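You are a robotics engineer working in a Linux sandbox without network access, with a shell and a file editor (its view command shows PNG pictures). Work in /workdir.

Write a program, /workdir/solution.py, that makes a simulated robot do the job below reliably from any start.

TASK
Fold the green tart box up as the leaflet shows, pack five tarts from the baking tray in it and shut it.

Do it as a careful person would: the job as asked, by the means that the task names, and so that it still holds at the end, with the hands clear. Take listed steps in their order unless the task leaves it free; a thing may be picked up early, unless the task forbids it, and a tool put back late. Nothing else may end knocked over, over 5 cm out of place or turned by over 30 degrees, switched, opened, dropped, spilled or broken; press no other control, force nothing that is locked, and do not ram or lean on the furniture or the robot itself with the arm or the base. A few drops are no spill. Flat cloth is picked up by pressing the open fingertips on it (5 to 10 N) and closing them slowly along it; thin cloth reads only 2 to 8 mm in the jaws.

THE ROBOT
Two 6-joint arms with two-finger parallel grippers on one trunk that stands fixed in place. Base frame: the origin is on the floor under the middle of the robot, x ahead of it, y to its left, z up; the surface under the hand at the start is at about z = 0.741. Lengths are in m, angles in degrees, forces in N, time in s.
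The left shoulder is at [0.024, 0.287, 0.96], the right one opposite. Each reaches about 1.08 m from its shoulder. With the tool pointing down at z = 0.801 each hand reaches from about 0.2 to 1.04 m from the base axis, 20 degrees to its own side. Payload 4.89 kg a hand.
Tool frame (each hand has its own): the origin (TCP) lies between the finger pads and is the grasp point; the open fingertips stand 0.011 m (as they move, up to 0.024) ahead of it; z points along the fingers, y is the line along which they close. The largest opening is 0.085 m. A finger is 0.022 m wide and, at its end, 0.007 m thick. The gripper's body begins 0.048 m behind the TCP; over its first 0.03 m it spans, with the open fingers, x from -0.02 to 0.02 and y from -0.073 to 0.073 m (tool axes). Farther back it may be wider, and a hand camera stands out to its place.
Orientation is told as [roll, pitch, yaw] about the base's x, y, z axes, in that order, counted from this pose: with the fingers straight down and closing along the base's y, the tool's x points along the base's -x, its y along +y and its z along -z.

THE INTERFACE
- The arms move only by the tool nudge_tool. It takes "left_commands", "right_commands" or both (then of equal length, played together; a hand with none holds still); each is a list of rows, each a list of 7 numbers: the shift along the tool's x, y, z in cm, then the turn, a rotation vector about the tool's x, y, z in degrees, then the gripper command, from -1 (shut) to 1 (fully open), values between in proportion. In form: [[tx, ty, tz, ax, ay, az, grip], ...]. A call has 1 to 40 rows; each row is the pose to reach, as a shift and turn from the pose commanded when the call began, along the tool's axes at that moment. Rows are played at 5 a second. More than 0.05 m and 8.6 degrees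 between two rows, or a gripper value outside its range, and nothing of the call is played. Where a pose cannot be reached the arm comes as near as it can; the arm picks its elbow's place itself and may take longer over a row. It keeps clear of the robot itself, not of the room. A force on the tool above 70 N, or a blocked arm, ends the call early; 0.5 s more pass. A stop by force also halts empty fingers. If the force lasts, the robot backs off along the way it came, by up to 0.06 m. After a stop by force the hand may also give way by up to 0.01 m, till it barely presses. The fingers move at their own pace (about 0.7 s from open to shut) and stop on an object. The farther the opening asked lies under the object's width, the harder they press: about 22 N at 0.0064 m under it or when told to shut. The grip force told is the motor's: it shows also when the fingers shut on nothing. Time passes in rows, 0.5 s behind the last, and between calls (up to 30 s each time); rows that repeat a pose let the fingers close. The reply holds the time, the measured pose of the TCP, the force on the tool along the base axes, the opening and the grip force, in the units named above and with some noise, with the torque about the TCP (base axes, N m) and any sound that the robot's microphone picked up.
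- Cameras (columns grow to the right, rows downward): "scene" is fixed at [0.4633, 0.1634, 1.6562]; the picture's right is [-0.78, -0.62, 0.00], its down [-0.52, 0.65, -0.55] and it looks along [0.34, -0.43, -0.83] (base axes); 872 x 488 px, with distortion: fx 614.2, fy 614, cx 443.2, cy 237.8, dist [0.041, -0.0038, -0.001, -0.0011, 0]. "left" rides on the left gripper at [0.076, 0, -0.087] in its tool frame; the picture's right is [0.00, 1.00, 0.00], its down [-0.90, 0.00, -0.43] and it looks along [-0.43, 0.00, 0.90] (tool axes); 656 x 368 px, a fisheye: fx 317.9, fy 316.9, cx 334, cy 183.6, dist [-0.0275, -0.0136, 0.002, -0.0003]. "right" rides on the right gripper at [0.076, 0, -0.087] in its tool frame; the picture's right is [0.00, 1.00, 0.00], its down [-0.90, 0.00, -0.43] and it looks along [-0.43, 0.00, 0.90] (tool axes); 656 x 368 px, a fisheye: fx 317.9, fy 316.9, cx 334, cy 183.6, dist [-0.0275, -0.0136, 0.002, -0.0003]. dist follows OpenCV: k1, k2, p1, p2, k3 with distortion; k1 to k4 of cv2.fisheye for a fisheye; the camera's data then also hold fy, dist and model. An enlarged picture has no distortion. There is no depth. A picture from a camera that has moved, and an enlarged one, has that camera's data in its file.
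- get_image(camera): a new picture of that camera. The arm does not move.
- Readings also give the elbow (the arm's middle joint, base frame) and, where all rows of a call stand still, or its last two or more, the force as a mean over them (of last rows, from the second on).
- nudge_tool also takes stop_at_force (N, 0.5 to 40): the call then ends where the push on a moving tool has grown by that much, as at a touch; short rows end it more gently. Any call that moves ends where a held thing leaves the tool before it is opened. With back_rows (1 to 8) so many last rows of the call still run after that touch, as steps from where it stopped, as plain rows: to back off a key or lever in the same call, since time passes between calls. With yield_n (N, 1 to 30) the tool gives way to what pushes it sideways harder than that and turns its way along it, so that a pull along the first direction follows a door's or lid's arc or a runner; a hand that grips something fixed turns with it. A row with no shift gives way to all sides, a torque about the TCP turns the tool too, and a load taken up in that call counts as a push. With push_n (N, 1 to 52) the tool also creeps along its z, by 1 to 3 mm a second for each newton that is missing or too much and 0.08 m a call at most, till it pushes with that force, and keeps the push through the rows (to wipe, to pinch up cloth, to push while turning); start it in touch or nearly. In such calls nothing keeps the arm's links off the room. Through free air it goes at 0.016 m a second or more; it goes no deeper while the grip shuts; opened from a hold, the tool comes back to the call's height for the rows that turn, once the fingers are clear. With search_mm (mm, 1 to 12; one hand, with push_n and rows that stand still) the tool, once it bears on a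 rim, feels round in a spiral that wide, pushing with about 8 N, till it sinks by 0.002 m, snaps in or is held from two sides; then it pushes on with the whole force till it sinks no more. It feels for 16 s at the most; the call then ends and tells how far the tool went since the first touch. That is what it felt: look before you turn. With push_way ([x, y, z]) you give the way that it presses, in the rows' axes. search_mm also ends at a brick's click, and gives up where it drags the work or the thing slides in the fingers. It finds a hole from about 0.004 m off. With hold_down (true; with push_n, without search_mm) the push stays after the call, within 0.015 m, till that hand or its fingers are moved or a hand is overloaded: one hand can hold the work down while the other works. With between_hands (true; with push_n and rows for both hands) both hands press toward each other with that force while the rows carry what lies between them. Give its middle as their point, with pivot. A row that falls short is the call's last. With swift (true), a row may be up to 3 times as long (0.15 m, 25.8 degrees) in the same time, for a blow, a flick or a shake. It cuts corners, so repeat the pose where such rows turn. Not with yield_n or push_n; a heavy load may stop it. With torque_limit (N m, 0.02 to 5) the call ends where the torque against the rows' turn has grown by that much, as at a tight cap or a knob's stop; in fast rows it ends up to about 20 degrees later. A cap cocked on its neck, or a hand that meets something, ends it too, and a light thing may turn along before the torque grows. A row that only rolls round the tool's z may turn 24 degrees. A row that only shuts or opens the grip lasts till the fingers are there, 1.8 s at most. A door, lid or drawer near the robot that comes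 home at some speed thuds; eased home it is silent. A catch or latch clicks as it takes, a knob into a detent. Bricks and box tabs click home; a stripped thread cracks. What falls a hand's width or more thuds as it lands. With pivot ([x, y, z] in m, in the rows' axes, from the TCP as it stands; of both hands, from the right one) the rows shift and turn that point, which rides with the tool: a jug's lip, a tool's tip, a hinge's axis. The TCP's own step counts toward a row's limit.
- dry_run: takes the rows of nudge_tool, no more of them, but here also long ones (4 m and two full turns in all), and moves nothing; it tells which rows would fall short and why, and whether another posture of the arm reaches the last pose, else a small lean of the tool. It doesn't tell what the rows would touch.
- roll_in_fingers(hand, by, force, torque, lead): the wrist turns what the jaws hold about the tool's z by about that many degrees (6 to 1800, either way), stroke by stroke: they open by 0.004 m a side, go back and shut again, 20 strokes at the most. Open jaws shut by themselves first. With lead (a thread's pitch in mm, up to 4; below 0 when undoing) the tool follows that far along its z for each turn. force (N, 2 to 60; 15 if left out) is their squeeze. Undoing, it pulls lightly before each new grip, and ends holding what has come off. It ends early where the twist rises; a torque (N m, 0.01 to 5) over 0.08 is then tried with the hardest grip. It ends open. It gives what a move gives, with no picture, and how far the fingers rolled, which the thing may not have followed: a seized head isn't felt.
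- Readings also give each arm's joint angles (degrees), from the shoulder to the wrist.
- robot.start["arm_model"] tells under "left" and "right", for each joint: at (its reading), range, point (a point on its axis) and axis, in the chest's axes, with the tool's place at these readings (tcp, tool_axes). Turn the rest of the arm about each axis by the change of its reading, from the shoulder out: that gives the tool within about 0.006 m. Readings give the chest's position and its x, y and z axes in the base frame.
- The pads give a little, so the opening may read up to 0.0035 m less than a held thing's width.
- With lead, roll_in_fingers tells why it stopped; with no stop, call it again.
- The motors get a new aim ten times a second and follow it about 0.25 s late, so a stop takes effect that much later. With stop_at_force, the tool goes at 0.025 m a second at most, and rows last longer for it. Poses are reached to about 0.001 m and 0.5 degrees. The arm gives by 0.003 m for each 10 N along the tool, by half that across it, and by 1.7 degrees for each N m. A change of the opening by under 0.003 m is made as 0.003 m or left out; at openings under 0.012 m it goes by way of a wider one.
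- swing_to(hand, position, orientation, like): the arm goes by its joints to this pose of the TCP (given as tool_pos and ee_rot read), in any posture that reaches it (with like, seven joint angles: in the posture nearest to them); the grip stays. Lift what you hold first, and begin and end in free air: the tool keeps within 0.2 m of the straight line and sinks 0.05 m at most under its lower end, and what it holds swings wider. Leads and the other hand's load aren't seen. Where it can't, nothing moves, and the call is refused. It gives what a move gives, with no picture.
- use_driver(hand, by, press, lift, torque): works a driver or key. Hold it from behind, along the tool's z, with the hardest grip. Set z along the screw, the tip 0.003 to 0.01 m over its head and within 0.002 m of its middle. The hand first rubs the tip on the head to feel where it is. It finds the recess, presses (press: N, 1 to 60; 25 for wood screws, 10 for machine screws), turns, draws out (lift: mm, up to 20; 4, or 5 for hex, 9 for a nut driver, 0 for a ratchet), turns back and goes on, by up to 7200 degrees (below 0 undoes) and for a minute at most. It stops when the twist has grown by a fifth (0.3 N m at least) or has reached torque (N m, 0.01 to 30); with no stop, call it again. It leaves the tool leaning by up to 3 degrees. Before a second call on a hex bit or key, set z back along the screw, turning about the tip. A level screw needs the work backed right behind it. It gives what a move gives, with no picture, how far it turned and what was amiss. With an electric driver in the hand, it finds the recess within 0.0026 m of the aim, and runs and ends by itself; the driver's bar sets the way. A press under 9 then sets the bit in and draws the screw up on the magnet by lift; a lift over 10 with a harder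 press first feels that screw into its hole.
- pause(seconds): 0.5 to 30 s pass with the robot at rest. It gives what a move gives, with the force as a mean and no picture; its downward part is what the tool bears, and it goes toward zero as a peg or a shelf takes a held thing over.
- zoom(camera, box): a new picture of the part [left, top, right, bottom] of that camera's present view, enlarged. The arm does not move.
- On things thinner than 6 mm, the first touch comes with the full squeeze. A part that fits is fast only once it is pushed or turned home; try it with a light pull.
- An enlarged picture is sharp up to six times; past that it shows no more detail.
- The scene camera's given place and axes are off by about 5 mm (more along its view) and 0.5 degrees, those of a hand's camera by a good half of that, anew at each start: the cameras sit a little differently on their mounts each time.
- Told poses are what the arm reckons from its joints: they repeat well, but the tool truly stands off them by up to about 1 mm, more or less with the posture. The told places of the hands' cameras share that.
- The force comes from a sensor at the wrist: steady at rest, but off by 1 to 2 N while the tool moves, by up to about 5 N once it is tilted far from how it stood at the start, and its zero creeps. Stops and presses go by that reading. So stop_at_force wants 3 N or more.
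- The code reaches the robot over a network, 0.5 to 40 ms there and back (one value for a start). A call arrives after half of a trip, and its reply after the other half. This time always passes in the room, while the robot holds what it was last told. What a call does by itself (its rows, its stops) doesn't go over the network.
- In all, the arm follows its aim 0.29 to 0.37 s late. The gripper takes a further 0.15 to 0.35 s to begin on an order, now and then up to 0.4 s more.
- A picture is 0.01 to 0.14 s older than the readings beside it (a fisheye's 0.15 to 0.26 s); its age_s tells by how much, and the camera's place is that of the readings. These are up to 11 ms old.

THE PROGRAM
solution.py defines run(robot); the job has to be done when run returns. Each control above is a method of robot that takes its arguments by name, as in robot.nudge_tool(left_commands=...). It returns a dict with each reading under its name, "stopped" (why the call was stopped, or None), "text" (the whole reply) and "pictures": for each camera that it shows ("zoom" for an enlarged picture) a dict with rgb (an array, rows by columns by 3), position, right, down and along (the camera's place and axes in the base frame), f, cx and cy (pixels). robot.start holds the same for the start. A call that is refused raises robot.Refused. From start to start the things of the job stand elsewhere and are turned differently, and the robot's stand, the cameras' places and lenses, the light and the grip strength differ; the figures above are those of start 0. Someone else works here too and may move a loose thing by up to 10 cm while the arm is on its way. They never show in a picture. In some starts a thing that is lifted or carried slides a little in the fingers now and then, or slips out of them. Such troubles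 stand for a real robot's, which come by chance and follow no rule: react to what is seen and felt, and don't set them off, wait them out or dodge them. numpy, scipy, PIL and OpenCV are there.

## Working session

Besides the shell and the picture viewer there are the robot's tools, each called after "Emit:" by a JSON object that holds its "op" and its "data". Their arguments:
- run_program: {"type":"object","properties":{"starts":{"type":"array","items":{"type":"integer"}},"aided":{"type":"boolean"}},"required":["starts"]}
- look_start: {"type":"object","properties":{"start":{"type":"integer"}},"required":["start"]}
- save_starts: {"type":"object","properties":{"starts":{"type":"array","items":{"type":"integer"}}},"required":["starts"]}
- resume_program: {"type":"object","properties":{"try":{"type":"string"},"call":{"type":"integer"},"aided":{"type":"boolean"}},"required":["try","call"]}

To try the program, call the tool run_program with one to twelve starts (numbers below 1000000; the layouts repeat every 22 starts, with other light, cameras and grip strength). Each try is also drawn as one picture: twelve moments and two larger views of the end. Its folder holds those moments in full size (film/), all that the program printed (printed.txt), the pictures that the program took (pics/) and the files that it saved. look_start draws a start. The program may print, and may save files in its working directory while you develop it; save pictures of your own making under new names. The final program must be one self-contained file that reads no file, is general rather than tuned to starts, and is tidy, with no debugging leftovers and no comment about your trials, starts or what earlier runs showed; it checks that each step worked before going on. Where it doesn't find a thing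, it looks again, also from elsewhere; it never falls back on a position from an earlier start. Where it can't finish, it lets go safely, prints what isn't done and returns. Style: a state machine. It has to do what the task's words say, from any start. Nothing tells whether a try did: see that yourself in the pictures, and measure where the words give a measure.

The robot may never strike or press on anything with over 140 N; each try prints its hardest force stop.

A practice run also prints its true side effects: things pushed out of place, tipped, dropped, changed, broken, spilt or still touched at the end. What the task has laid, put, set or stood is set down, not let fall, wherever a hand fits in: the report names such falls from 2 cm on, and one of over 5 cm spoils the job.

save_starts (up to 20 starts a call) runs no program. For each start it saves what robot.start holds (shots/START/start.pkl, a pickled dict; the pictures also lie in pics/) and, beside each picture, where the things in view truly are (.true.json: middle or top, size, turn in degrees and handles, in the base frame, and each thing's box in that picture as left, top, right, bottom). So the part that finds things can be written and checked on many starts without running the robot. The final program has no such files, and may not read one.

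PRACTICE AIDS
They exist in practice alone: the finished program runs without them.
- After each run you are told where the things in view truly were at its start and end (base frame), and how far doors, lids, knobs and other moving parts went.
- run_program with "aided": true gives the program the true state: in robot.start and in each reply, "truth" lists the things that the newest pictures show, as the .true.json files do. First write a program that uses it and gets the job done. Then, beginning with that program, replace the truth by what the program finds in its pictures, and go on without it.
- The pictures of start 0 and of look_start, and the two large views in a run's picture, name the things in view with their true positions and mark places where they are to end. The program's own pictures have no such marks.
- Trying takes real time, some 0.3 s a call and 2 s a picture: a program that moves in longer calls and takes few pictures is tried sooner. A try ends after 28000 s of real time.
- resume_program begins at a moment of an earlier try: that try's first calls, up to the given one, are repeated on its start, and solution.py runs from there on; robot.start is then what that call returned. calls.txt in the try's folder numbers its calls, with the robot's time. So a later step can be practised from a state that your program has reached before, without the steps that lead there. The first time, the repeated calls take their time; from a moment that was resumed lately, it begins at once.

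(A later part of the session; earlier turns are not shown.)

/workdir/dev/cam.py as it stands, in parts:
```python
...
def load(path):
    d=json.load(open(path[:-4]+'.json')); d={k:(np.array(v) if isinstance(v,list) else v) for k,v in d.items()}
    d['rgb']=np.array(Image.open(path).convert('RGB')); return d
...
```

```bash
cd /workdir; for n in 030 031 032 033 034; do echo "--- $n"; awk '/^def run/{p=1} p' runs/${n}_start8/solution.py; tail -n 14 runs/${n}_start8/printed.txt | cut -c1-200; done; echo --- e.py; cat dev/e.py; cat dev/cam.py dev/mont.py
```

```text
--- 030
def run(robot):
    g=Dev(Count(robot,75),0.7418); K=('FW','WT','IW','RS','LS','RF','LF')
    RN=frame([-0.3,0.5,-1],x=[0,-1,0])
    for sx in (-1,1):
        g.go('left',[g.P((0,-220,110),RN) if sx<0 else g.P((0,-50,110),RN),g.P((sx*120,-50,110),RN),g.P((sx*120,-50,35),RN),g.P((sx*92-3,-50,35),RN),g.P((sx*92-3,-50,35),RN)]); g.rep('nudge','left',keys=K)
        g.go('left',[g.P((sx*110,-50,35),RN)],step=0.004)
        g.go('left',[g.P((sx*110,-50,110),RN)]); g.rep('rel','left',keys=K)
    w=44; off=(0,-(w/2+6.5),0)
    def T(y,z): return g.P((0,y,z),VX,w,off)
    g.go('left',[T(-195,110),T(-195,80),T(-185,55)])
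    g.go('left',[T(-150,62),T(-125,75),T(-105,85),T(-97,88)],step=0.006); g.rep('fw','left',off,K)
    for a in (15,30,45,60,75,90):
        g.go('left',[T(-91.5+36*sin(a)-1.5*cos(a),52.5+36*cos(a)+1.5*sin(a))],step=0.005); g.rep('wt%d'%a,'left',off,K)
    for z in (47,40,33,26,20):
        g.go('left',[T(-56-(54-z)*0.2,z)],step=0.004); g.rep('dn%d'%z,'left',off,K)
    for w,y in ((24,-87),(12,-88),(0,-88)):
        g.go('left',[g.P((0,y,20),VX,w)]*3,step=0.004); g.rep('w%d'%w,'left',(0,0,0),K)
    g.go('left',[g.P((0,-88,20),VX,44)]*3); g.up('left',0.1); g.rep('rel','left',off,K)
wt30 #85 F [ 0.3 -3.2  0.7] at [ -1.  -74.7  84.7] w44.4 FW90 IW12 LF91 LS85 RF90 RS89 WT14 box[-4  1  0] -2 t0
wt45 #86 F [-0.1 -2.2  4. ] at [ -1.4 -66.8  80.7] w45.2 FW90 IW13 LF91 LS85 RF90 RS89 WT21 box[-4  1  0] -2 t0
wt60 #87 F [-0.6 -1.3  4.4] at [ -1.5 -60.3  74.2] w46.1 FW90 IW13 LF91 LS85 RF90 RS89 WT29 box[-4  1  0] -1 t0
wt75 #88 F [-1.1 -1.1  5.2] at [ -0.9 -56.2  65.5] w46.3 FW90 IW12 LF92 LS85 RF90 RS89 WT37 box[-4  1  0] -1 t0
wt90 #89 F [-0.6 -0.4  5.8] at [ -0.8 -54.3  57.1] w47.2 FW90 IW11 LF93 LS85 RF90 RS89 WT45 box[-4  1  0] -1 t0
dn47 #90 F [-0.2 -0.4  5.2] at [ -1.3 -55.8  50.4] w47.6 FW90 IW11 LF93 LS85 RF90 RS89 WT50 box[-4  1  0] -1 t0
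dn40 #91 F [-0.6  0.9  6.8] at [ -1.2 -56.6  44.9] w48.4 FW90 IW10 LF93 LS85 RF90 RS89 WT53 box[-4  1  0] -1 t0
dn33 #92 F [0.5 0.  5.7] at [ -1.4 -58.6  36.5] w49.1 FW82 IW10 LF89 LS85 RF89 RS89 WT70 box[-4  1  0] -1 t0
dn26 #93 F [-1.5  0.6  5.6] at [ -1.5 -59.5  30.4] w49.6 FW79 IW10 LF88 LS86 RF89 RS89 WT79 box[-4  1  0] -1 t0
dn20 #94 F [-0.3  1.6  5.8] at [ -1.5 -60.8  24.2] w50.0 FW76 IW10 LF88 LS88 RF88 RS89 WT88 box[-4  1  0] -1 t0
w24 #95 F [ 0.2 -0.6  6.5] at [ -1.5 -85.4  23.8] w34.9 FW86 IW7 LF89 LS89 RF89 RS89 WT91 box[-4  1  0] -1 t0
w12 #96 F [0.  1.2 6.6] at [ -1.4 -85.7  23.8] w34.9 FW86 IW7 LF89 LS89 RF89 RS89 WT91 box[-4  1  0] -1 t0
w0 #97 F [0.3 0.9 6.5] at [ -1.4 -85.9  23.8] w34.9 FW86 IW7 LF89 LS89 RF89 RS89 WT92 box[-4  1  0] -1 t0
rel #99 F [-0.6 -0.   0. ] at [ -0.3 -59.5 119.4] w44.8 FW51 IW2 LF86 LS88 RF87 RS89 WT53 box[-4  1  0] -1 t0
--- 031
def run(robot):
    g=Dev(Count(robot,81),0.7418); K=('FW','WT','IW','RS','LS','RF','LF')
    w=0
    def T(y,z,t,c): return g.P((0,y,z),frame([0,sin(t),-cos(t)],x=[0,-1,0]),w,(-11*c,0,0))
    g.go('left',[T(-195,120,15,1),T(-195,80,15,1),T(-185,55,15,1)])
    g.go('left',[T(-150,62,15,1),T(-125,75,15,1),T(-105,85,15,1),T(-95,90,15,1)],step=0.006); g.rep('fw','left',(-11,0,0),K)
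    for a in (30,60,90):
        g.go('left',[T(-91.5+44*sin(b)-1.5*cos(b),52.5+44*cos(b)+1.5*sin(b),15-b/6,1) for b in (a-20,a-10,a)],step=0.005); g.rep('wt%d'%a,'left',(-11,0,0),K)
    for a,r in ((0,22),(15,28),(30,33),(45,35),(60,35),(70,35),(80,35),(85,35),(90,35),(95,35),(100,35)):
        g.go('left',[T(-84.7+r*cos(a)+1.5*sin(a),52.5-r*sin(a)+1.5*cos(a),-a/20,-1)]*2,step=0.004); g.rep('iw%d'%a,'left',(11,0,0),K)
    g.go('left',[T(-65,20,0,-1),T(-50,50,0,-1),T(-60,120,0,-1)],step=0.01); g.rep('rel','left',(11,0,0),K)
wt60 #85 F [-1.4 -2.3  2.5] at [ -0.1 -54.2  77.1] w0.0 FW91 IW13 LF92 LS85 RF90 RS89 WT45 box[0 0 0] -1 t0
wt90 #86 F [-1.7  0.3  3.2] at [  0.  -46.3  54.9] w0.0 FW90 IW13 LF95 LS87 RF90 RS89 WT76 box[0 0 0] -1 t0
iw0 #87 F [-0.  -0.9  2.4] at [  0.1 -62.7  54. ] w0.0 FW90 IW10 LF96 LS88 RF90 RS89 WT78 box[0 0 0] -1 t0
iw15 #88 F [-0.5 -1.6  4.4] at [ -0.  -58.   47.7] w0.0 FW90 IW10 LF95 LS89 RF90 RS89 WT89 box[0 0 0] -1 t0
iw30 #89 F [-1.2 -0.7  5.1] at [ -0.1 -56.1  38.9] w0.0 FW90 IW16 LF93 LS90 RF90 RS90 WT98 box[0 0 0] 0 t0
iw45 #90 F [0.  1.1 5.6] at [  0.3 -58.5  30.7] w0.0 FW90 IW30 LF92 LS90 RF90 RS90 WT98 box[0 0 0] 0 t0
iw60 #91 F [-1.5  2.5  4.3] at [  0.  -64.6  23.9] w0.0 FW90 IW47 LF90 LS90 RF90 RS90 WT98 box[0 0 0] 0 t0
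iw70 #92 F [-0.6  3.1  3.1] at [  0.1 -70.4  20.7] w0.0 FW90 IW58 LF90 LS90 RF90 RS90 WT98 box[0 0 0] 0 t0
iw80 #93 F [-2.6  9.9  5.4] at [  0.1 -72.8  20.6] w0.0 FW89 IW63 LF90 LS90 RF90 RS90 WT97 box[0 0 0] 0 t0
iw85 #94 F [-2.1 13.8  4.8] at [  0.5 -74.2  20.6] w0.0 FW89 IW63 LF90 LS90 RF90 RS90 WT96 box[ 1 -2  0] 0 t0
iw90 #95 F [-0.3 15.7  7.2] at [  1.1 -76.   20.9] w0.0 FW89 IW64 LF90 LS90 RF90 RS90 WT96 box[ 1 -3  0] 0 t0
iw95 #96 F [-0.1 19.   6.3] at [  1.2 -77.8  20.9] w0.0 FW89 IW64 LF90 LS90 RF90 RS90 WT96 box[ 1 -5  0] 0 t0
iw100 #97 F [-1.1 19.1  7.4] at [  1.3 -81.1  21.6] w0.0 FW89 IW66 LF90 LS90 RF90 RS90 WT95 box[ 0 -8  0] 0 t0
rel #98 F [-0.6 -0.2 -0.1] at [  0.1 -60.2 119.4] w0.0 FW52 IW35 LF86 LS88 RF87 RS90 WT56 box[ 0 -8  0] 0 t0
--- 032
def run(robot):
    g=Dev(Count(robot,92),0.7418); K=('FW','WT','IW','RS','LS')
    w=0
    g.go('right',[g.cmd['right']]*4,push_n=45,push_way=list(map(float,g.cmd['right'][1].T@[0,0,-1])),hold_down=True); g.rep('hold'); g.upd()
    def T(y,z,t,c=-1): return g.P((0,y,z),frame([0,sin(t),-cos(t)],x=[0,-1,0]),w,(-11*c,0,0))
    g.go('left',[T(-69,15,-8)]*2,step=0.004); g.rep('iw','left',(11,0,0),K)
    for y,z in ((-72,15),(-75,16),(-78,17),(-81,18.5),(-84,20),(-87,21),(-90,21),(-93,20),(-93,16),(-93,12)):
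        g.go('left',[T(y,z,-8)]*2,step=0.004); g.rep('iw%d'%y,'left',(11,0,0),K)
        if 'click' in g.last['text']: print([l for l in g.last['text'].split('\n') if 'click' in l], g.last.keys())
    g.go('left',[T(-65,20,0),T(-50,50,0),T(-60,120,0)],step=0.01); g.rep('rel','left',(11,0,0),K)
chest position: [-0.0014, -0.0, 0.96]
chest axes: [[1.0, 0.0, 0.0016], [0.0, 1.0, -0.0001], [-0.0016, 0.0001, 1.0]]
Traceback (most recent call last):
  File "solution.py", line 180, in run
    g.go('left',[T(y,z,-8)]*2,step=0.004); g.rep('iw%d'%y,'left',(11,0,0),K)
    ~~~~^^^^^^^^^^^^^^^^^^^^^^^^^^^^^^^^^
  File "solution.py", line 32, in go
    if not s.last['stopped'] and 'push_n' not in kw and np.linalg.norm(s.meas(h)[0]-s.cmd[h][0])>0.012: print('SHORT',s.last['text'][:300],'...',s.last['text'][-300:]); raise RuntimeError('short')
                                                                                                                                                                         ^^^^^^^^^^^^^^^^^^^^^^^^^^^
RuntimeError: short
--- 033
def run(robot):
    g=Dev(Count(robot,102),0.7418); K=('FW','WT','IW','RS','LS')
    w=0
    def T(y,z,t,c=-1): return g.P((0,y,z),frame([0,sin(t),-cos(t)],x=[0,-1,0]),w,(-11*c,0,0))
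    g.rep('hold')
    p,R=g.cmd['left']
    for d in (2,4,6,8,10,12,14):
        g.go('left',[(p+g.Rb@[0,-d/1000,0],R)]*2,step=0.004); g.rep('iw%d'%d,'left',(11,0,0),K)
        if 'click' in g.last['text']: print([l for l in g.last['text'].split('\n') if 'click' in l], g.last.keys()); break
    g.rep('hold')
    g.go('left',[T(-60,20,0),T(-50,50,0),T(-60,120,0)],step=0.01); g.rep('rel','left',(11,0,0),K)
hold #102 F [ 3.2 -8.9 43.2] at [ 1.6 31.1  8.7] w44.0 FW89 IW86 LB77 LS90 RB80 RS90 WT81 box[0 0 0] 0 t0
iw2 #103 F [-1.6 26.7  2.7] at [  2.2 -79.1  21.8] w0.0 FW89 IW94 LS90 RS90 WT76 box[0 0 0] 0 t0
iw4 #104 F [-0.6 28.   3.5] at [  2.2 -80.3  21.8] w0.0 FW89 IW97 LS90 RS90 WT74 box[ 0 -1  0] 0 t0
iw6 #105 F [-1.4 27.2  2.9] at [  2.2 -82.4  21.9] w0.0 FW89 IW104 LS90 RS90 WT70 box[ 0 -1  0] 0 t0
iw8 #106 F [-1.7 24.8  2.2] at [  2.4 -86.   21.9] w0.0 FW90 IW109 LS90 RS90 WT71 box[ 0 -2  0] 0 t0
iw10 #107 F [-2.5 28.3  2.4] at [  2.5 -86.2  21.8] w0.0 FW90 IW108 LS90 RS90 WT72 box[ 0 -2  0] 0 t0
iw12 #108 F [-3.3 32.1  0.3] at [  2.6 -86.8  21.6] w0.0 FW90 IW107 LS90 RS90 WT73 box[ 0 -3  0] 0 t0
iw14 #109 F [-3.1 34.3 -0.2] at [  2.8 -87.7  21.6] w0.0 FW90 IW107 LS90 RS90 WT74 box[ 0 -4  0] 0 t0
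hold #109 F [  3.1 -16.5  43.2] at [ 1.6 28.   9. ] w43.3 FW90 IW107 LB77 LS90 RB80 RS90 WT74 box[ 0 -4  0] 0 t0
rel #110 F [-0.6 -0.2 -0.2] at [ -2.6 -68.9 117.2] w0.0 FW90 IW101 LS90 RS90 WT78 box[ 0 -3  0] 0 t0
--- 034
def run(robot):
    g=Dev(Count(robot,110),0.7418); K=('FW','WT','IW','RS','LS')
    R=frame([-0.2,0.3,-1],x=[0,-1,0])
    g.go('left',[g.P((0,-88,120),R),g.P((0,-88,65),R)])
    g.go('left',[g.P((0,-88,45),R)],stop_at_force=5,step=0.002); g.rep('touch','left',keys=K)
    for F in (15,30,45):
        g.go('left',[g.cmd['left']]*15,push_n=F,push_way=list(map(float,g.cmd['left'][1].T@[0,0,-1])),hold_down=True); g.rep('press','left',keys=K)
        print([l for l in g.last['text'].split('\n') if not l.startswith(('left','right','chest','clock'))])
    g.up('left',0.08); g.rep('rel','left',keys=K)
    g.up('right',0.1); g.go('right',[g.P((100,330,150),V)]); g.upd()
    RL=frame([0,sin(45),-cos(45)],x=[0,1,0])
    g.go('left',[g.P((0,-50,150),VX),g.P((0,0,150),RL)])
    g.hold('left',(-30,175),RL,50,F=40); g.upd()
    flapup(g,(81.7,265),(1,0),42.3,150,'RW')
    g.go('right',[g.P((100,330,150),V),g.P((-100,330,150),V)]); g.up('left',0.04)
    g.hold('left',(30,175),RL,50,F=40,high=40); g.upd()
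    flapup(g,(-81.7,265),(-1,0),42.3,150,'LW')
    g.go('right',[g.P((0,360,120),VX)])
    flapup(g,(0,315.6),(0,1),42.5,175,'FL')
    g.rep('end')
  File "<frozen runpy>", line 203, in _run_module_as_main
  File "<frozen runpy>", line 88, in _run_code
  File "solution.py", line 181, in run
    g.up('left',0.08); g.rep('rel','left',keys=K)
    ~~~~^^^^^^^^^^^^^
  File "solution.py", line 112, in up
    if not s.go(h,[(s.cmd[h][0]+[0,0,0.012],R),(p+[0,0,dz],R)],step=0.025): break
           ~~~~^^^^^^^^^^^^^^^^^^^^^^^^^^^^^^^^^^^^^^^^^^^^^^^^^^^^^^^^^^^
  File "solution.py", line 32, in go
    if not s.last['stopped'] and 'push_n' not in kw and np.linalg.norm(s.meas(h)[0]-s.cmd[h][0])>0.02+0.0006*np.linalg.norm(s.force(h)): print('SHORT',s.last['text'][:300],'...',s.last['text'][-300:])
                                                                                                                                                                                                        
RuntimeError: short
--- e.py
def run(robot):
    g=Dev(Count(robot,183),0.7418)
    def tarts(): return [(t['centre'],t['tilt']) for t in g.last['truth'] if t['name']=='tart' and np.linalg.norm(np.array(t['centre'][:2])-g.meas('left')[0][:2])<0.03]
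    for c,yaw,ws in (([0.803,0.128,0.7418],0,(47,45,44,43)),([0.755,0.184,0.7418],0,(46,45,44)),([0.811,0.23,0.7418],0,(46,45,44)),([0.707,0.242,0.7418],10,(45,44,42,41,40))):
        c=np.array(c); R=RV([0,0,1],yaw)@R0
        def P(z,w): return (c+[0,0,(z+tipz(w))/1000],R,w/42.5-1)
        g.go('left',[P(80,62),P(10,62),P(10,62)])
        for w in ws:
            g.go('left',[P(10,52)]*2+[P(10,w)]*4); a=(w,g.last['left_opening'],g.last['left_grasp_force'],g.last['left_mean force'][2])
            g.go('left',[P(20,w)]*5,step=0.004); print(*a,'  lifted',g.last['left_opening'],g.last['left_grasp_force'],g.last['left_mean force'][2],tarts(),g.last['stopped'])
            g.go('left',[P(10,w)]*2+[P(10,56)]*2,step=0.004)
        g.go('left',[P(10,62)]*3+[P(80,62)])
import json, numpy as np, cv2
from PIL import Image
def load(path):
    d=json.load(open(path[:-4]+'.json')); d={k:(np.array(v) if isinstance(v,list) else v) for k,v in d.items()}
    d['rgb']=np.array(Image.open(path).convert('RGB')); return d
def project(pic,P):
    d=np.asarray(P,float)-pic['position']
    x,y,z=d@pic['right'],d@pic['down'],d@pic['along']
    k=pic.get('dist'); 
    if pic.get('model')=='fisheye':
        r=np.hypot(x,y)+1e-12; t=np.arctan2(r,z); t2=t*t
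        s=t*(1+t2*(k[0]+t2*(k[1]+t2*(k[2]+t2*k[3]))))/r; u,v=x*s,y*s
    else:
        z=np.maximum(z,1e-4);u,v=x/z,y/z
        if k is not None:
            r2=u*u+v*v; s=1+r2*(k[0]+r2*(k[1]+r2*k[4]))
            u,v=u*s+2*k[2]*u*v+k[3]*(r2+2*u*u), v*s+k[2]*(r2+2*v*v)+2*k[3]*u*v
    return np.stack([pic['f']*u+pic['cx'],pic.get('fy',pic['f'])*v+pic['cy']],-1)
def rect(pic,o,ex,ey,xr,yr,res):
    xs=np.arange(xr[0],xr[1],res); ys=np.arange(yr[0],yr[1],res)
    P=o+xs[None,:,None]*ex+ys[:,None,None]*ey
    uv=project(pic,P).astype(np.float32)
    return cv2.remap(pic['rgb'],uv[...,0],uv[...,1],cv2.INTER_CUBIC)
def grid(im,xr,yr,res,step=0.01,lab=2):
    ov=im.copy()
    for i in range(int(np.ceil(xr[0]/step)),int(xr[1]/step)+1):
        u=int(round((i*step-xr[0])/res)); cv2.line(ov,(u,0),(u,im.shape[0]),(255,0,255),1)
    for i in range(int(np.ceil(yr[0]/step)),int(yr[1]/step)+1):
        u=int(round((i*step-yr[0])/res)); cv2.line(ov,(0,u),(im.shape[1],u),(255,0,255),1)
    im=cv2.addWeighted(im,0.8,ov,0.2,0)
    for i in range(int(np.ceil(xr[0]/step)),int(xr[1]/step)+1):
        u=int(round((i*step-xr[0])/res))
        if i%lab==0: cv2.putText(im,str(int(round(i*step*1000))),(u-10,12),0,0.4,(0,0,255),1)
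    for i in range(int(np.ceil(yr[0]/step)),int(yr[1]/step)+1):
        u=int(round((i*step-yr[0])/res))
        if i%lab==0: cv2.putText(im,str(int(round(i*step*1000))),(0,u+4),0,0.4,(0,0,255),1)
    return im
import sys, numpy as np
from PIL import Image, ImageDraw
def mont(files, out, cols=2, w=None):
    ims=[Image.open(f).convert('RGB') for f in files]
    w=w or ims[0].width; h=int(ims[0].height*w/ims[0].width)
    rows=(len(ims)+cols-1)//cols
    M=Image.new('RGB',(cols*w,rows*h))
    for i,(im,f) in enumerate(zip(ims,files)):
        im=im.resize((w,h),Image.LANCZOS); ImageDraw.Draw(im).text((3,3),f.split('/')[-1],fill=(255,255,0))
        M.paste(im,(i%cols*w,i//cols*h))
    M.save(out)
if __name__=='__main__':
    mont(sys.argv[3:],'/tmp/m.png',int(sys.argv[1]),int(sys.argv[2]))
```

```bash
cd /workdir; ls shots/0 shots/0/pics; python3 dev/mont.py 3 600 shots/{0,1,2,3,4,5,6,7,8,9,10,11}/pics/*scene.png; python3 -c "
import json;d=json.load(open('shots/0/pics/000_scene.true.json'));
for t in d['things']: print(t)" | cut -c1-330; cat dev/top.py
```

```text
shots/0:
pics
start.pkl

shots/0/pics:
000_left.json
000_left.png
000_left.true.json
000_right.json
000_right.png
000_right.true.json
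000_scene.json
000_scene.png
000_scene.true.json
{'name': 'green tart box', 'centre': [0.733, -0.329, 0.742], 'size': [0.173, 0.183, 0.003], 'yaw': -160.0, 'tilt': 0, 'foot_top_z': [0.741, 0.744], 'box': [435, 214, 559, 326]}
{'name': 'tart', 'centre': [0.866, 0.014, 0.756], 'size': [0.05, 0.05, 0.022], 'yaw': -3.0, 'tilt': 0, 'foot_top_z': [0.745, 0.767], 'box': [284, 349, 317, 381]}
{'name': 'green tart box inside', 'top': [0.733, -0.331, 0.744], 'size': [0.146, 0.146], 'yaw': -160.0}
{'name': 'tart', 'centre': [0.939, -0.002, 0.756], 'size': [0.05, 0.05, 0.022], 'yaw': 97.0, 'tilt': 0, 'foot_top_z': [0.745, 0.767], 'box': [260, 315, 292, 346]}
{'name': 'tart', 'centre': [0.85, -0.056, 0.756], 'size': [0.05, 0.05, 0.022], 'yaw': 47.0, 'tilt': 0, 'foot_top_z': [0.745, 0.767], 'box': [324, 322, 355, 354]}
{'name': 'tart', 'centre': [0.793, 0.031, 0.756], 'size': [0.05, 0.05, 0.022], 'yaw': -103.0, 'tilt': 0, 'foot_top_z': [0.745, 0.767], 'box': [313, 385, 344, 401]}
{'name': 'tart', 'centre': [0.777, -0.04, 0.756], 'size': [0.05, 0.05, 0.022], 'yaw': -53.0, 'tilt': 0, 'foot_top_z': [0.745, 0.767], 'box': [350, 356, 383, 389]}
{'name': 'green tart box right side', 'centre': [0.627, -0.368, 0.742], 'moves': 'turns', 'axis': [-0.34, 0.94, 0.0], 'pivot': [0.651, -0.359, 0.742], 'now': 0.0, 'shut_open': [90.0, 0.0], 'box': [535, 239, 587, 335]}
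{'name': 'green tart box right front ear', 'centre': [0.587, -0.257, 0.742], 'handles': [[0.583, -0.234, 0.742]], 'moves': 'turns', 'axis': [0.94, 0.34, 0.0], 'pivot': [0.596, -0.285, 0.742], 'now': -0.0, 'shut_open': [90.0, 0.0], 'box': [528, 325, 565, 365]}
{'name': 'green tart box front wall', 'centre': [0.692, -0.219, 0.742], 'moves': 'turns', 'axis': [0.94, 0.34, 0.0], 'pivot': [0.701, -0.243, 0.742], 'now': -0.0, 'shut_open': [90.0, 0.0], 'box': [424, 297, 535, 355]}
{'name': 'green tart box wall top', 'centre': [0.682, -0.192, 0.742], 'moves': 'turns', 'axis': [0.94, 0.34, 0.0], 'pivot': [0.684, -0.195, 0.742], 'now': -0.0, 'shut_open': [90.0, 0.0], 'box': [425, 324, 525, 357]}
{'name': 'green tart box right back ear', 'centre': [0.668, -0.477, 0.742], 'handles': [[0.679, -0.496, 0.742]], 'moves': 'turns', 'axis': [-0.94, -0.34, 0.0], 'pivot': [0.657, -0.451, 0.742], 'now': 0.0, 'shut_open': [90.0, 0.0], 'box': [561, 215, 590, 247]}
{'name': 'green tart box inner wall', 'centre': [0.673, -0.165, 0.742], 'handles': [[0.667, -0.149, 0.742]], 'moves': 'turns', 'axis': [0.94, 0.34, 0.0], 'pivot': [0.681, -0.189, 0.742], 'now': 0.0, 'shut_open': [90.0, 0.0], 'box': [417, 327, 524, 385]}
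{'name': 'green tart box back wall', 'centre': [0.773, -0.439, 0.742], 'moves': 'turns', 'axis': [-0.94, -0.34, 0.0], 'pivot': [0.764, -0.415, 0.742], 'now': -0.0, 'shut_open': [90.0, 0.0], 'box': [467, 193, 565, 238]}
{'name': 'green tart box left side', 'centre': [0.838, -0.291, 0.742], 'moves': 'turns', 'axis': [0.34, -0.94, 0.0], 'pivot': [0.814, -0.299, 0.742], 'now': 0.0, 'shut_open': [90.0, 0.0], 'box': [408, 208, 466, 296]}
{'name': 'green tart box left front ear', 'centre': [0.798, -0.18, 0.742], 'handles': [[0.78, -0.163, 0.742]], 'moves': 'turns', 'axis': [0.94, 0.34, 0.0], 'pivot': [0.808, -0.208, 0.742], 'now': -0.0, 'shut_open': [90.0, 0.0], 'box': [400, 287, 434, 325]}
import sys,json,glob; sys.path.insert(0,'dev')
from cam import *
ims=[]
for s in range(20):
    z=[t for t in json.load(open(f'shots/{s}/pics/000_scene.true.json'))['things'] if t['name']=='tart'][0]['foot_top_z'][0]-0.004
    pic=load(f'shots/{s}/pics/000_scene.png')
    im=rect(pic,np.array([0,0,z]),np.array([0,-1.,0]),np.array([-1.,0,0]),(-0.5,0.8),(-1.15,-0.5),0.0028)
    for x in (0.6,0.8,1.0): cv2.line(im,(0,int((1.15-x)/0.0028)),(im.shape[1],int((1.15-x)/0.0028)),(255,0,255),1)
    for y in (0.2,0,-0.2,-0.4): cv2.line(im,(int((0.5-y)/0.0028),0),(int((0.5-y)/0.0028),im.shape[0]),(255,0,255) if y else (0,255,255),1)
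    cv2.putText(im,str(s),(5,20),0,0.7,(255,255,0),2)
    ims.append(im)
M=np.vstack([np.hstack(ims[i:i+4]) for i in range(0,20,4)]); Image.fromarray(M).save('/tmp/m.png'); print(M.shape)
```

View /tmp/m.png

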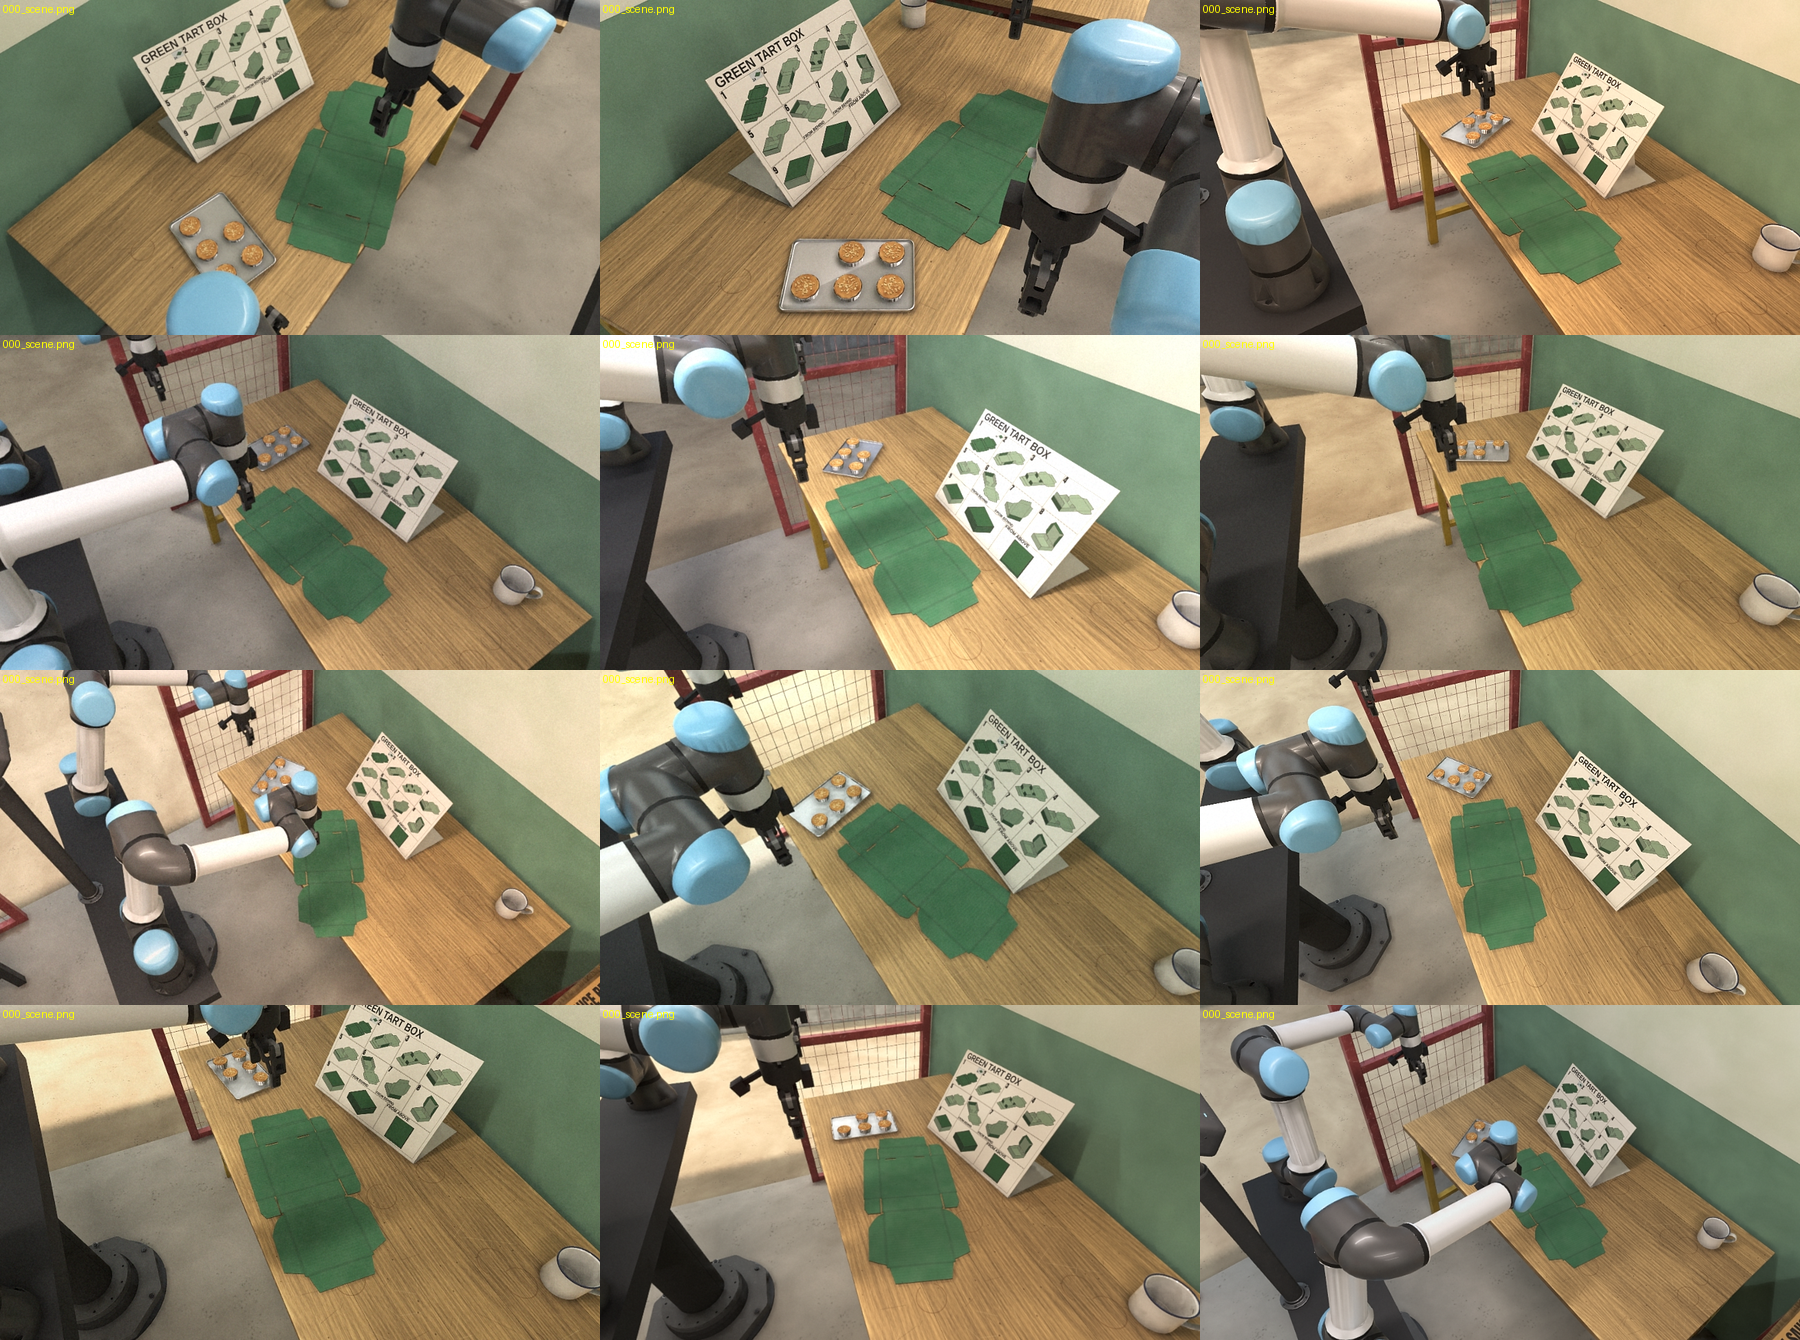

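```bash
cd /workdir; python3 dev/top.py
```

```text
(1165, 1860, 3)
```

View /tmp/m.png

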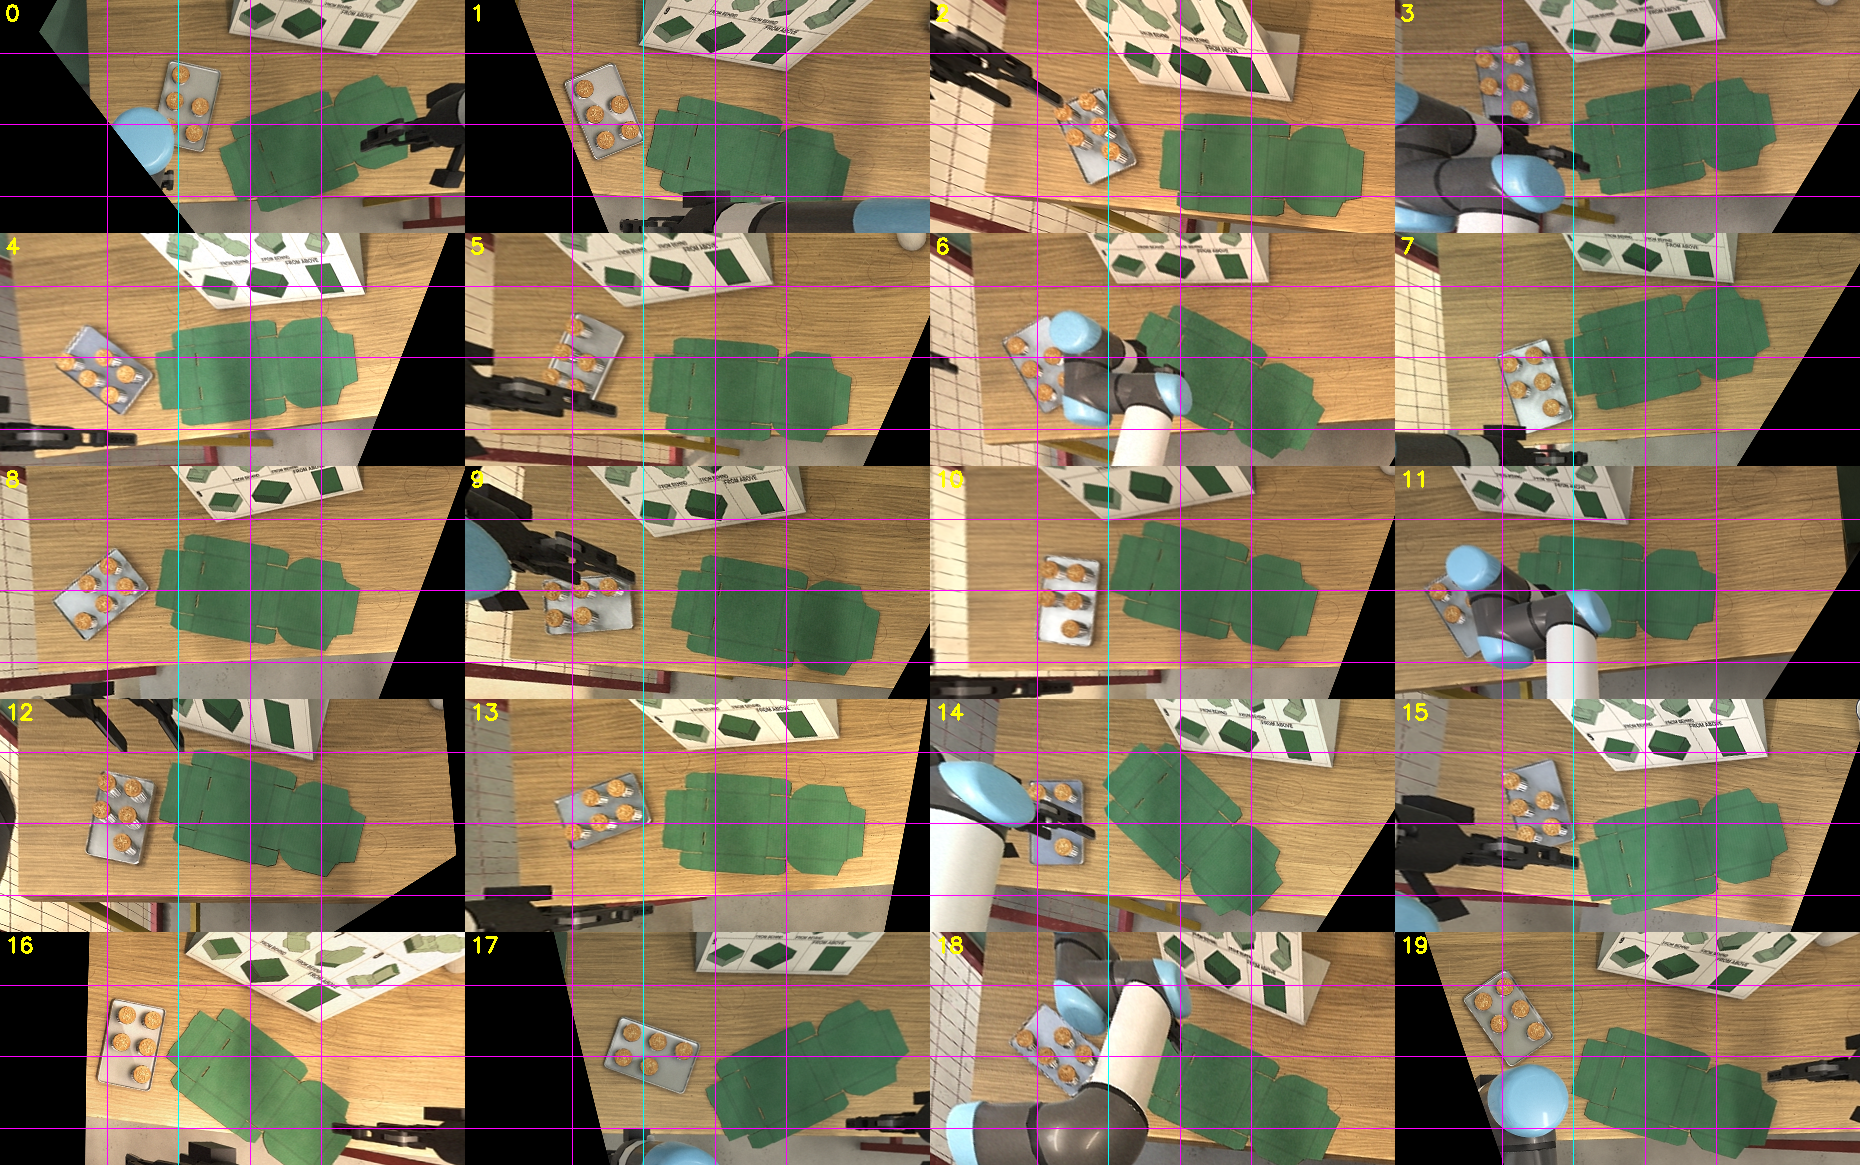

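```bash
cd /workdir
python3 dev/mont.py 3 656 shots/{0,7,17}/pics/*left.png shots/{0,7,17}/pics/*right.png; python3 -c "
import json,pickle
for s in range(20):
    d=json.load(open(f'shots/{s}/pics/000_scene.true.json'))
    b=[t for t in d['things'] if t['name']=='green tart box']; print(s,b and (b[0]['centre'],b[0]['size'],b[0]['yaw']),len([t for t in d['things'] if t['name']=='tart']),end=' | ')
d=pickle.load(open('shots/0/start.pkl','rb')); print({k:(v if k!='rgb' else v.dtype) for k,v in d['pictures']['left'].items()})"
```

```text
0 ([0.733, -0.329, 0.742], [0.173, 0.183, 0.003], -160.0) 5 | 1 ([0.714, -0.224, 0.745], [0.173, 0.183, 0.003], 167.0) 5 | 2 ([0.695, -0.361, 0.733], [0.173, 0.183, 0.003], 176.0) 5 | 3 ([0.748, -0.212, 0.747], [0.173, 0.183, 0.003], -170.0) 5 | 4 ([0.766, -0.144, 0.746], [0.173, 0.183, 0.003], -173.0) 5 | 5 ([0.722, -0.215, 0.733], [0.173, 0.183, 0.003], 175.0) 5 | 6 ([0.759, -0.252, 0.741], [0.173, 0.183, 0.003], 153.0) 5 | 7 ([0.816, -0.181, 0.745], [0.173, 0.183, 0.003], -167.0) 5 | 8 ([0.799, -0.149, 0.742], [0.173, 0.183, 0.003], 170.0) 5 | 9 ([0.749, -0.299, 0.735], [0.173, 0.183, 0.003], 169.0) 5 | 10 ([0.824, -0.223, 0.732], [0.173, 0.183, 0.003], 166.0) 5 | 11 ([0.826, -0.027, 0.738], [0.173, 0.183, 0.003], 175.0) 5 | 12 ([0.835, -0.159, 0.75], [0.173, 0.183, 0.003], 166.0) 5 | 13 ([0.805, -0.259, 0.748], [0.173, 0.183, 0.003], 176.0) 5 | 14 ([0.829, -0.179, 0.746], [0.173, 0.183, 0.003], 137.0) 5 | 15 ([0.717, -0.23, 0.745], [0.173, 0.183, 0.003], -167.0) 5 | 16 ([0.74, -0.173, 0.744], [0.173, 0.183, 0.003], 143.0) 5 | 17 ([0.712, -0.378, 0.734], [0.173, 0.183, 0.003], -155.0) 5 | 18 ([0.701, -0.292, 0.746], [0.173, 0.183, 0.003], 157.0) 5 | 19 ([0.722, -0.211, 0.739], [0.173, 0.183, 0.003], 163.0) 5 | {'position': array([0.503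 , 0.1401, 1.1014]), 'right': array([2.4e-03, 1.0e+00, 1.0e-04]), 'down': array([ 0.9024, -0.0022,  0.431 ]), 'along': array([ 4.310e-01, -9.000e-04, -9.024e-01]), 'f': 317.9, 'cx': 334.0, 'cy': 183.6, 'fy': 316.9, 'dist': array([-0.0275, -0.0136,  0.002 , -0.0003]), 'model': 'fisheye', 'age_s': 0.202, 'rgb': dtype('uint8')}
```

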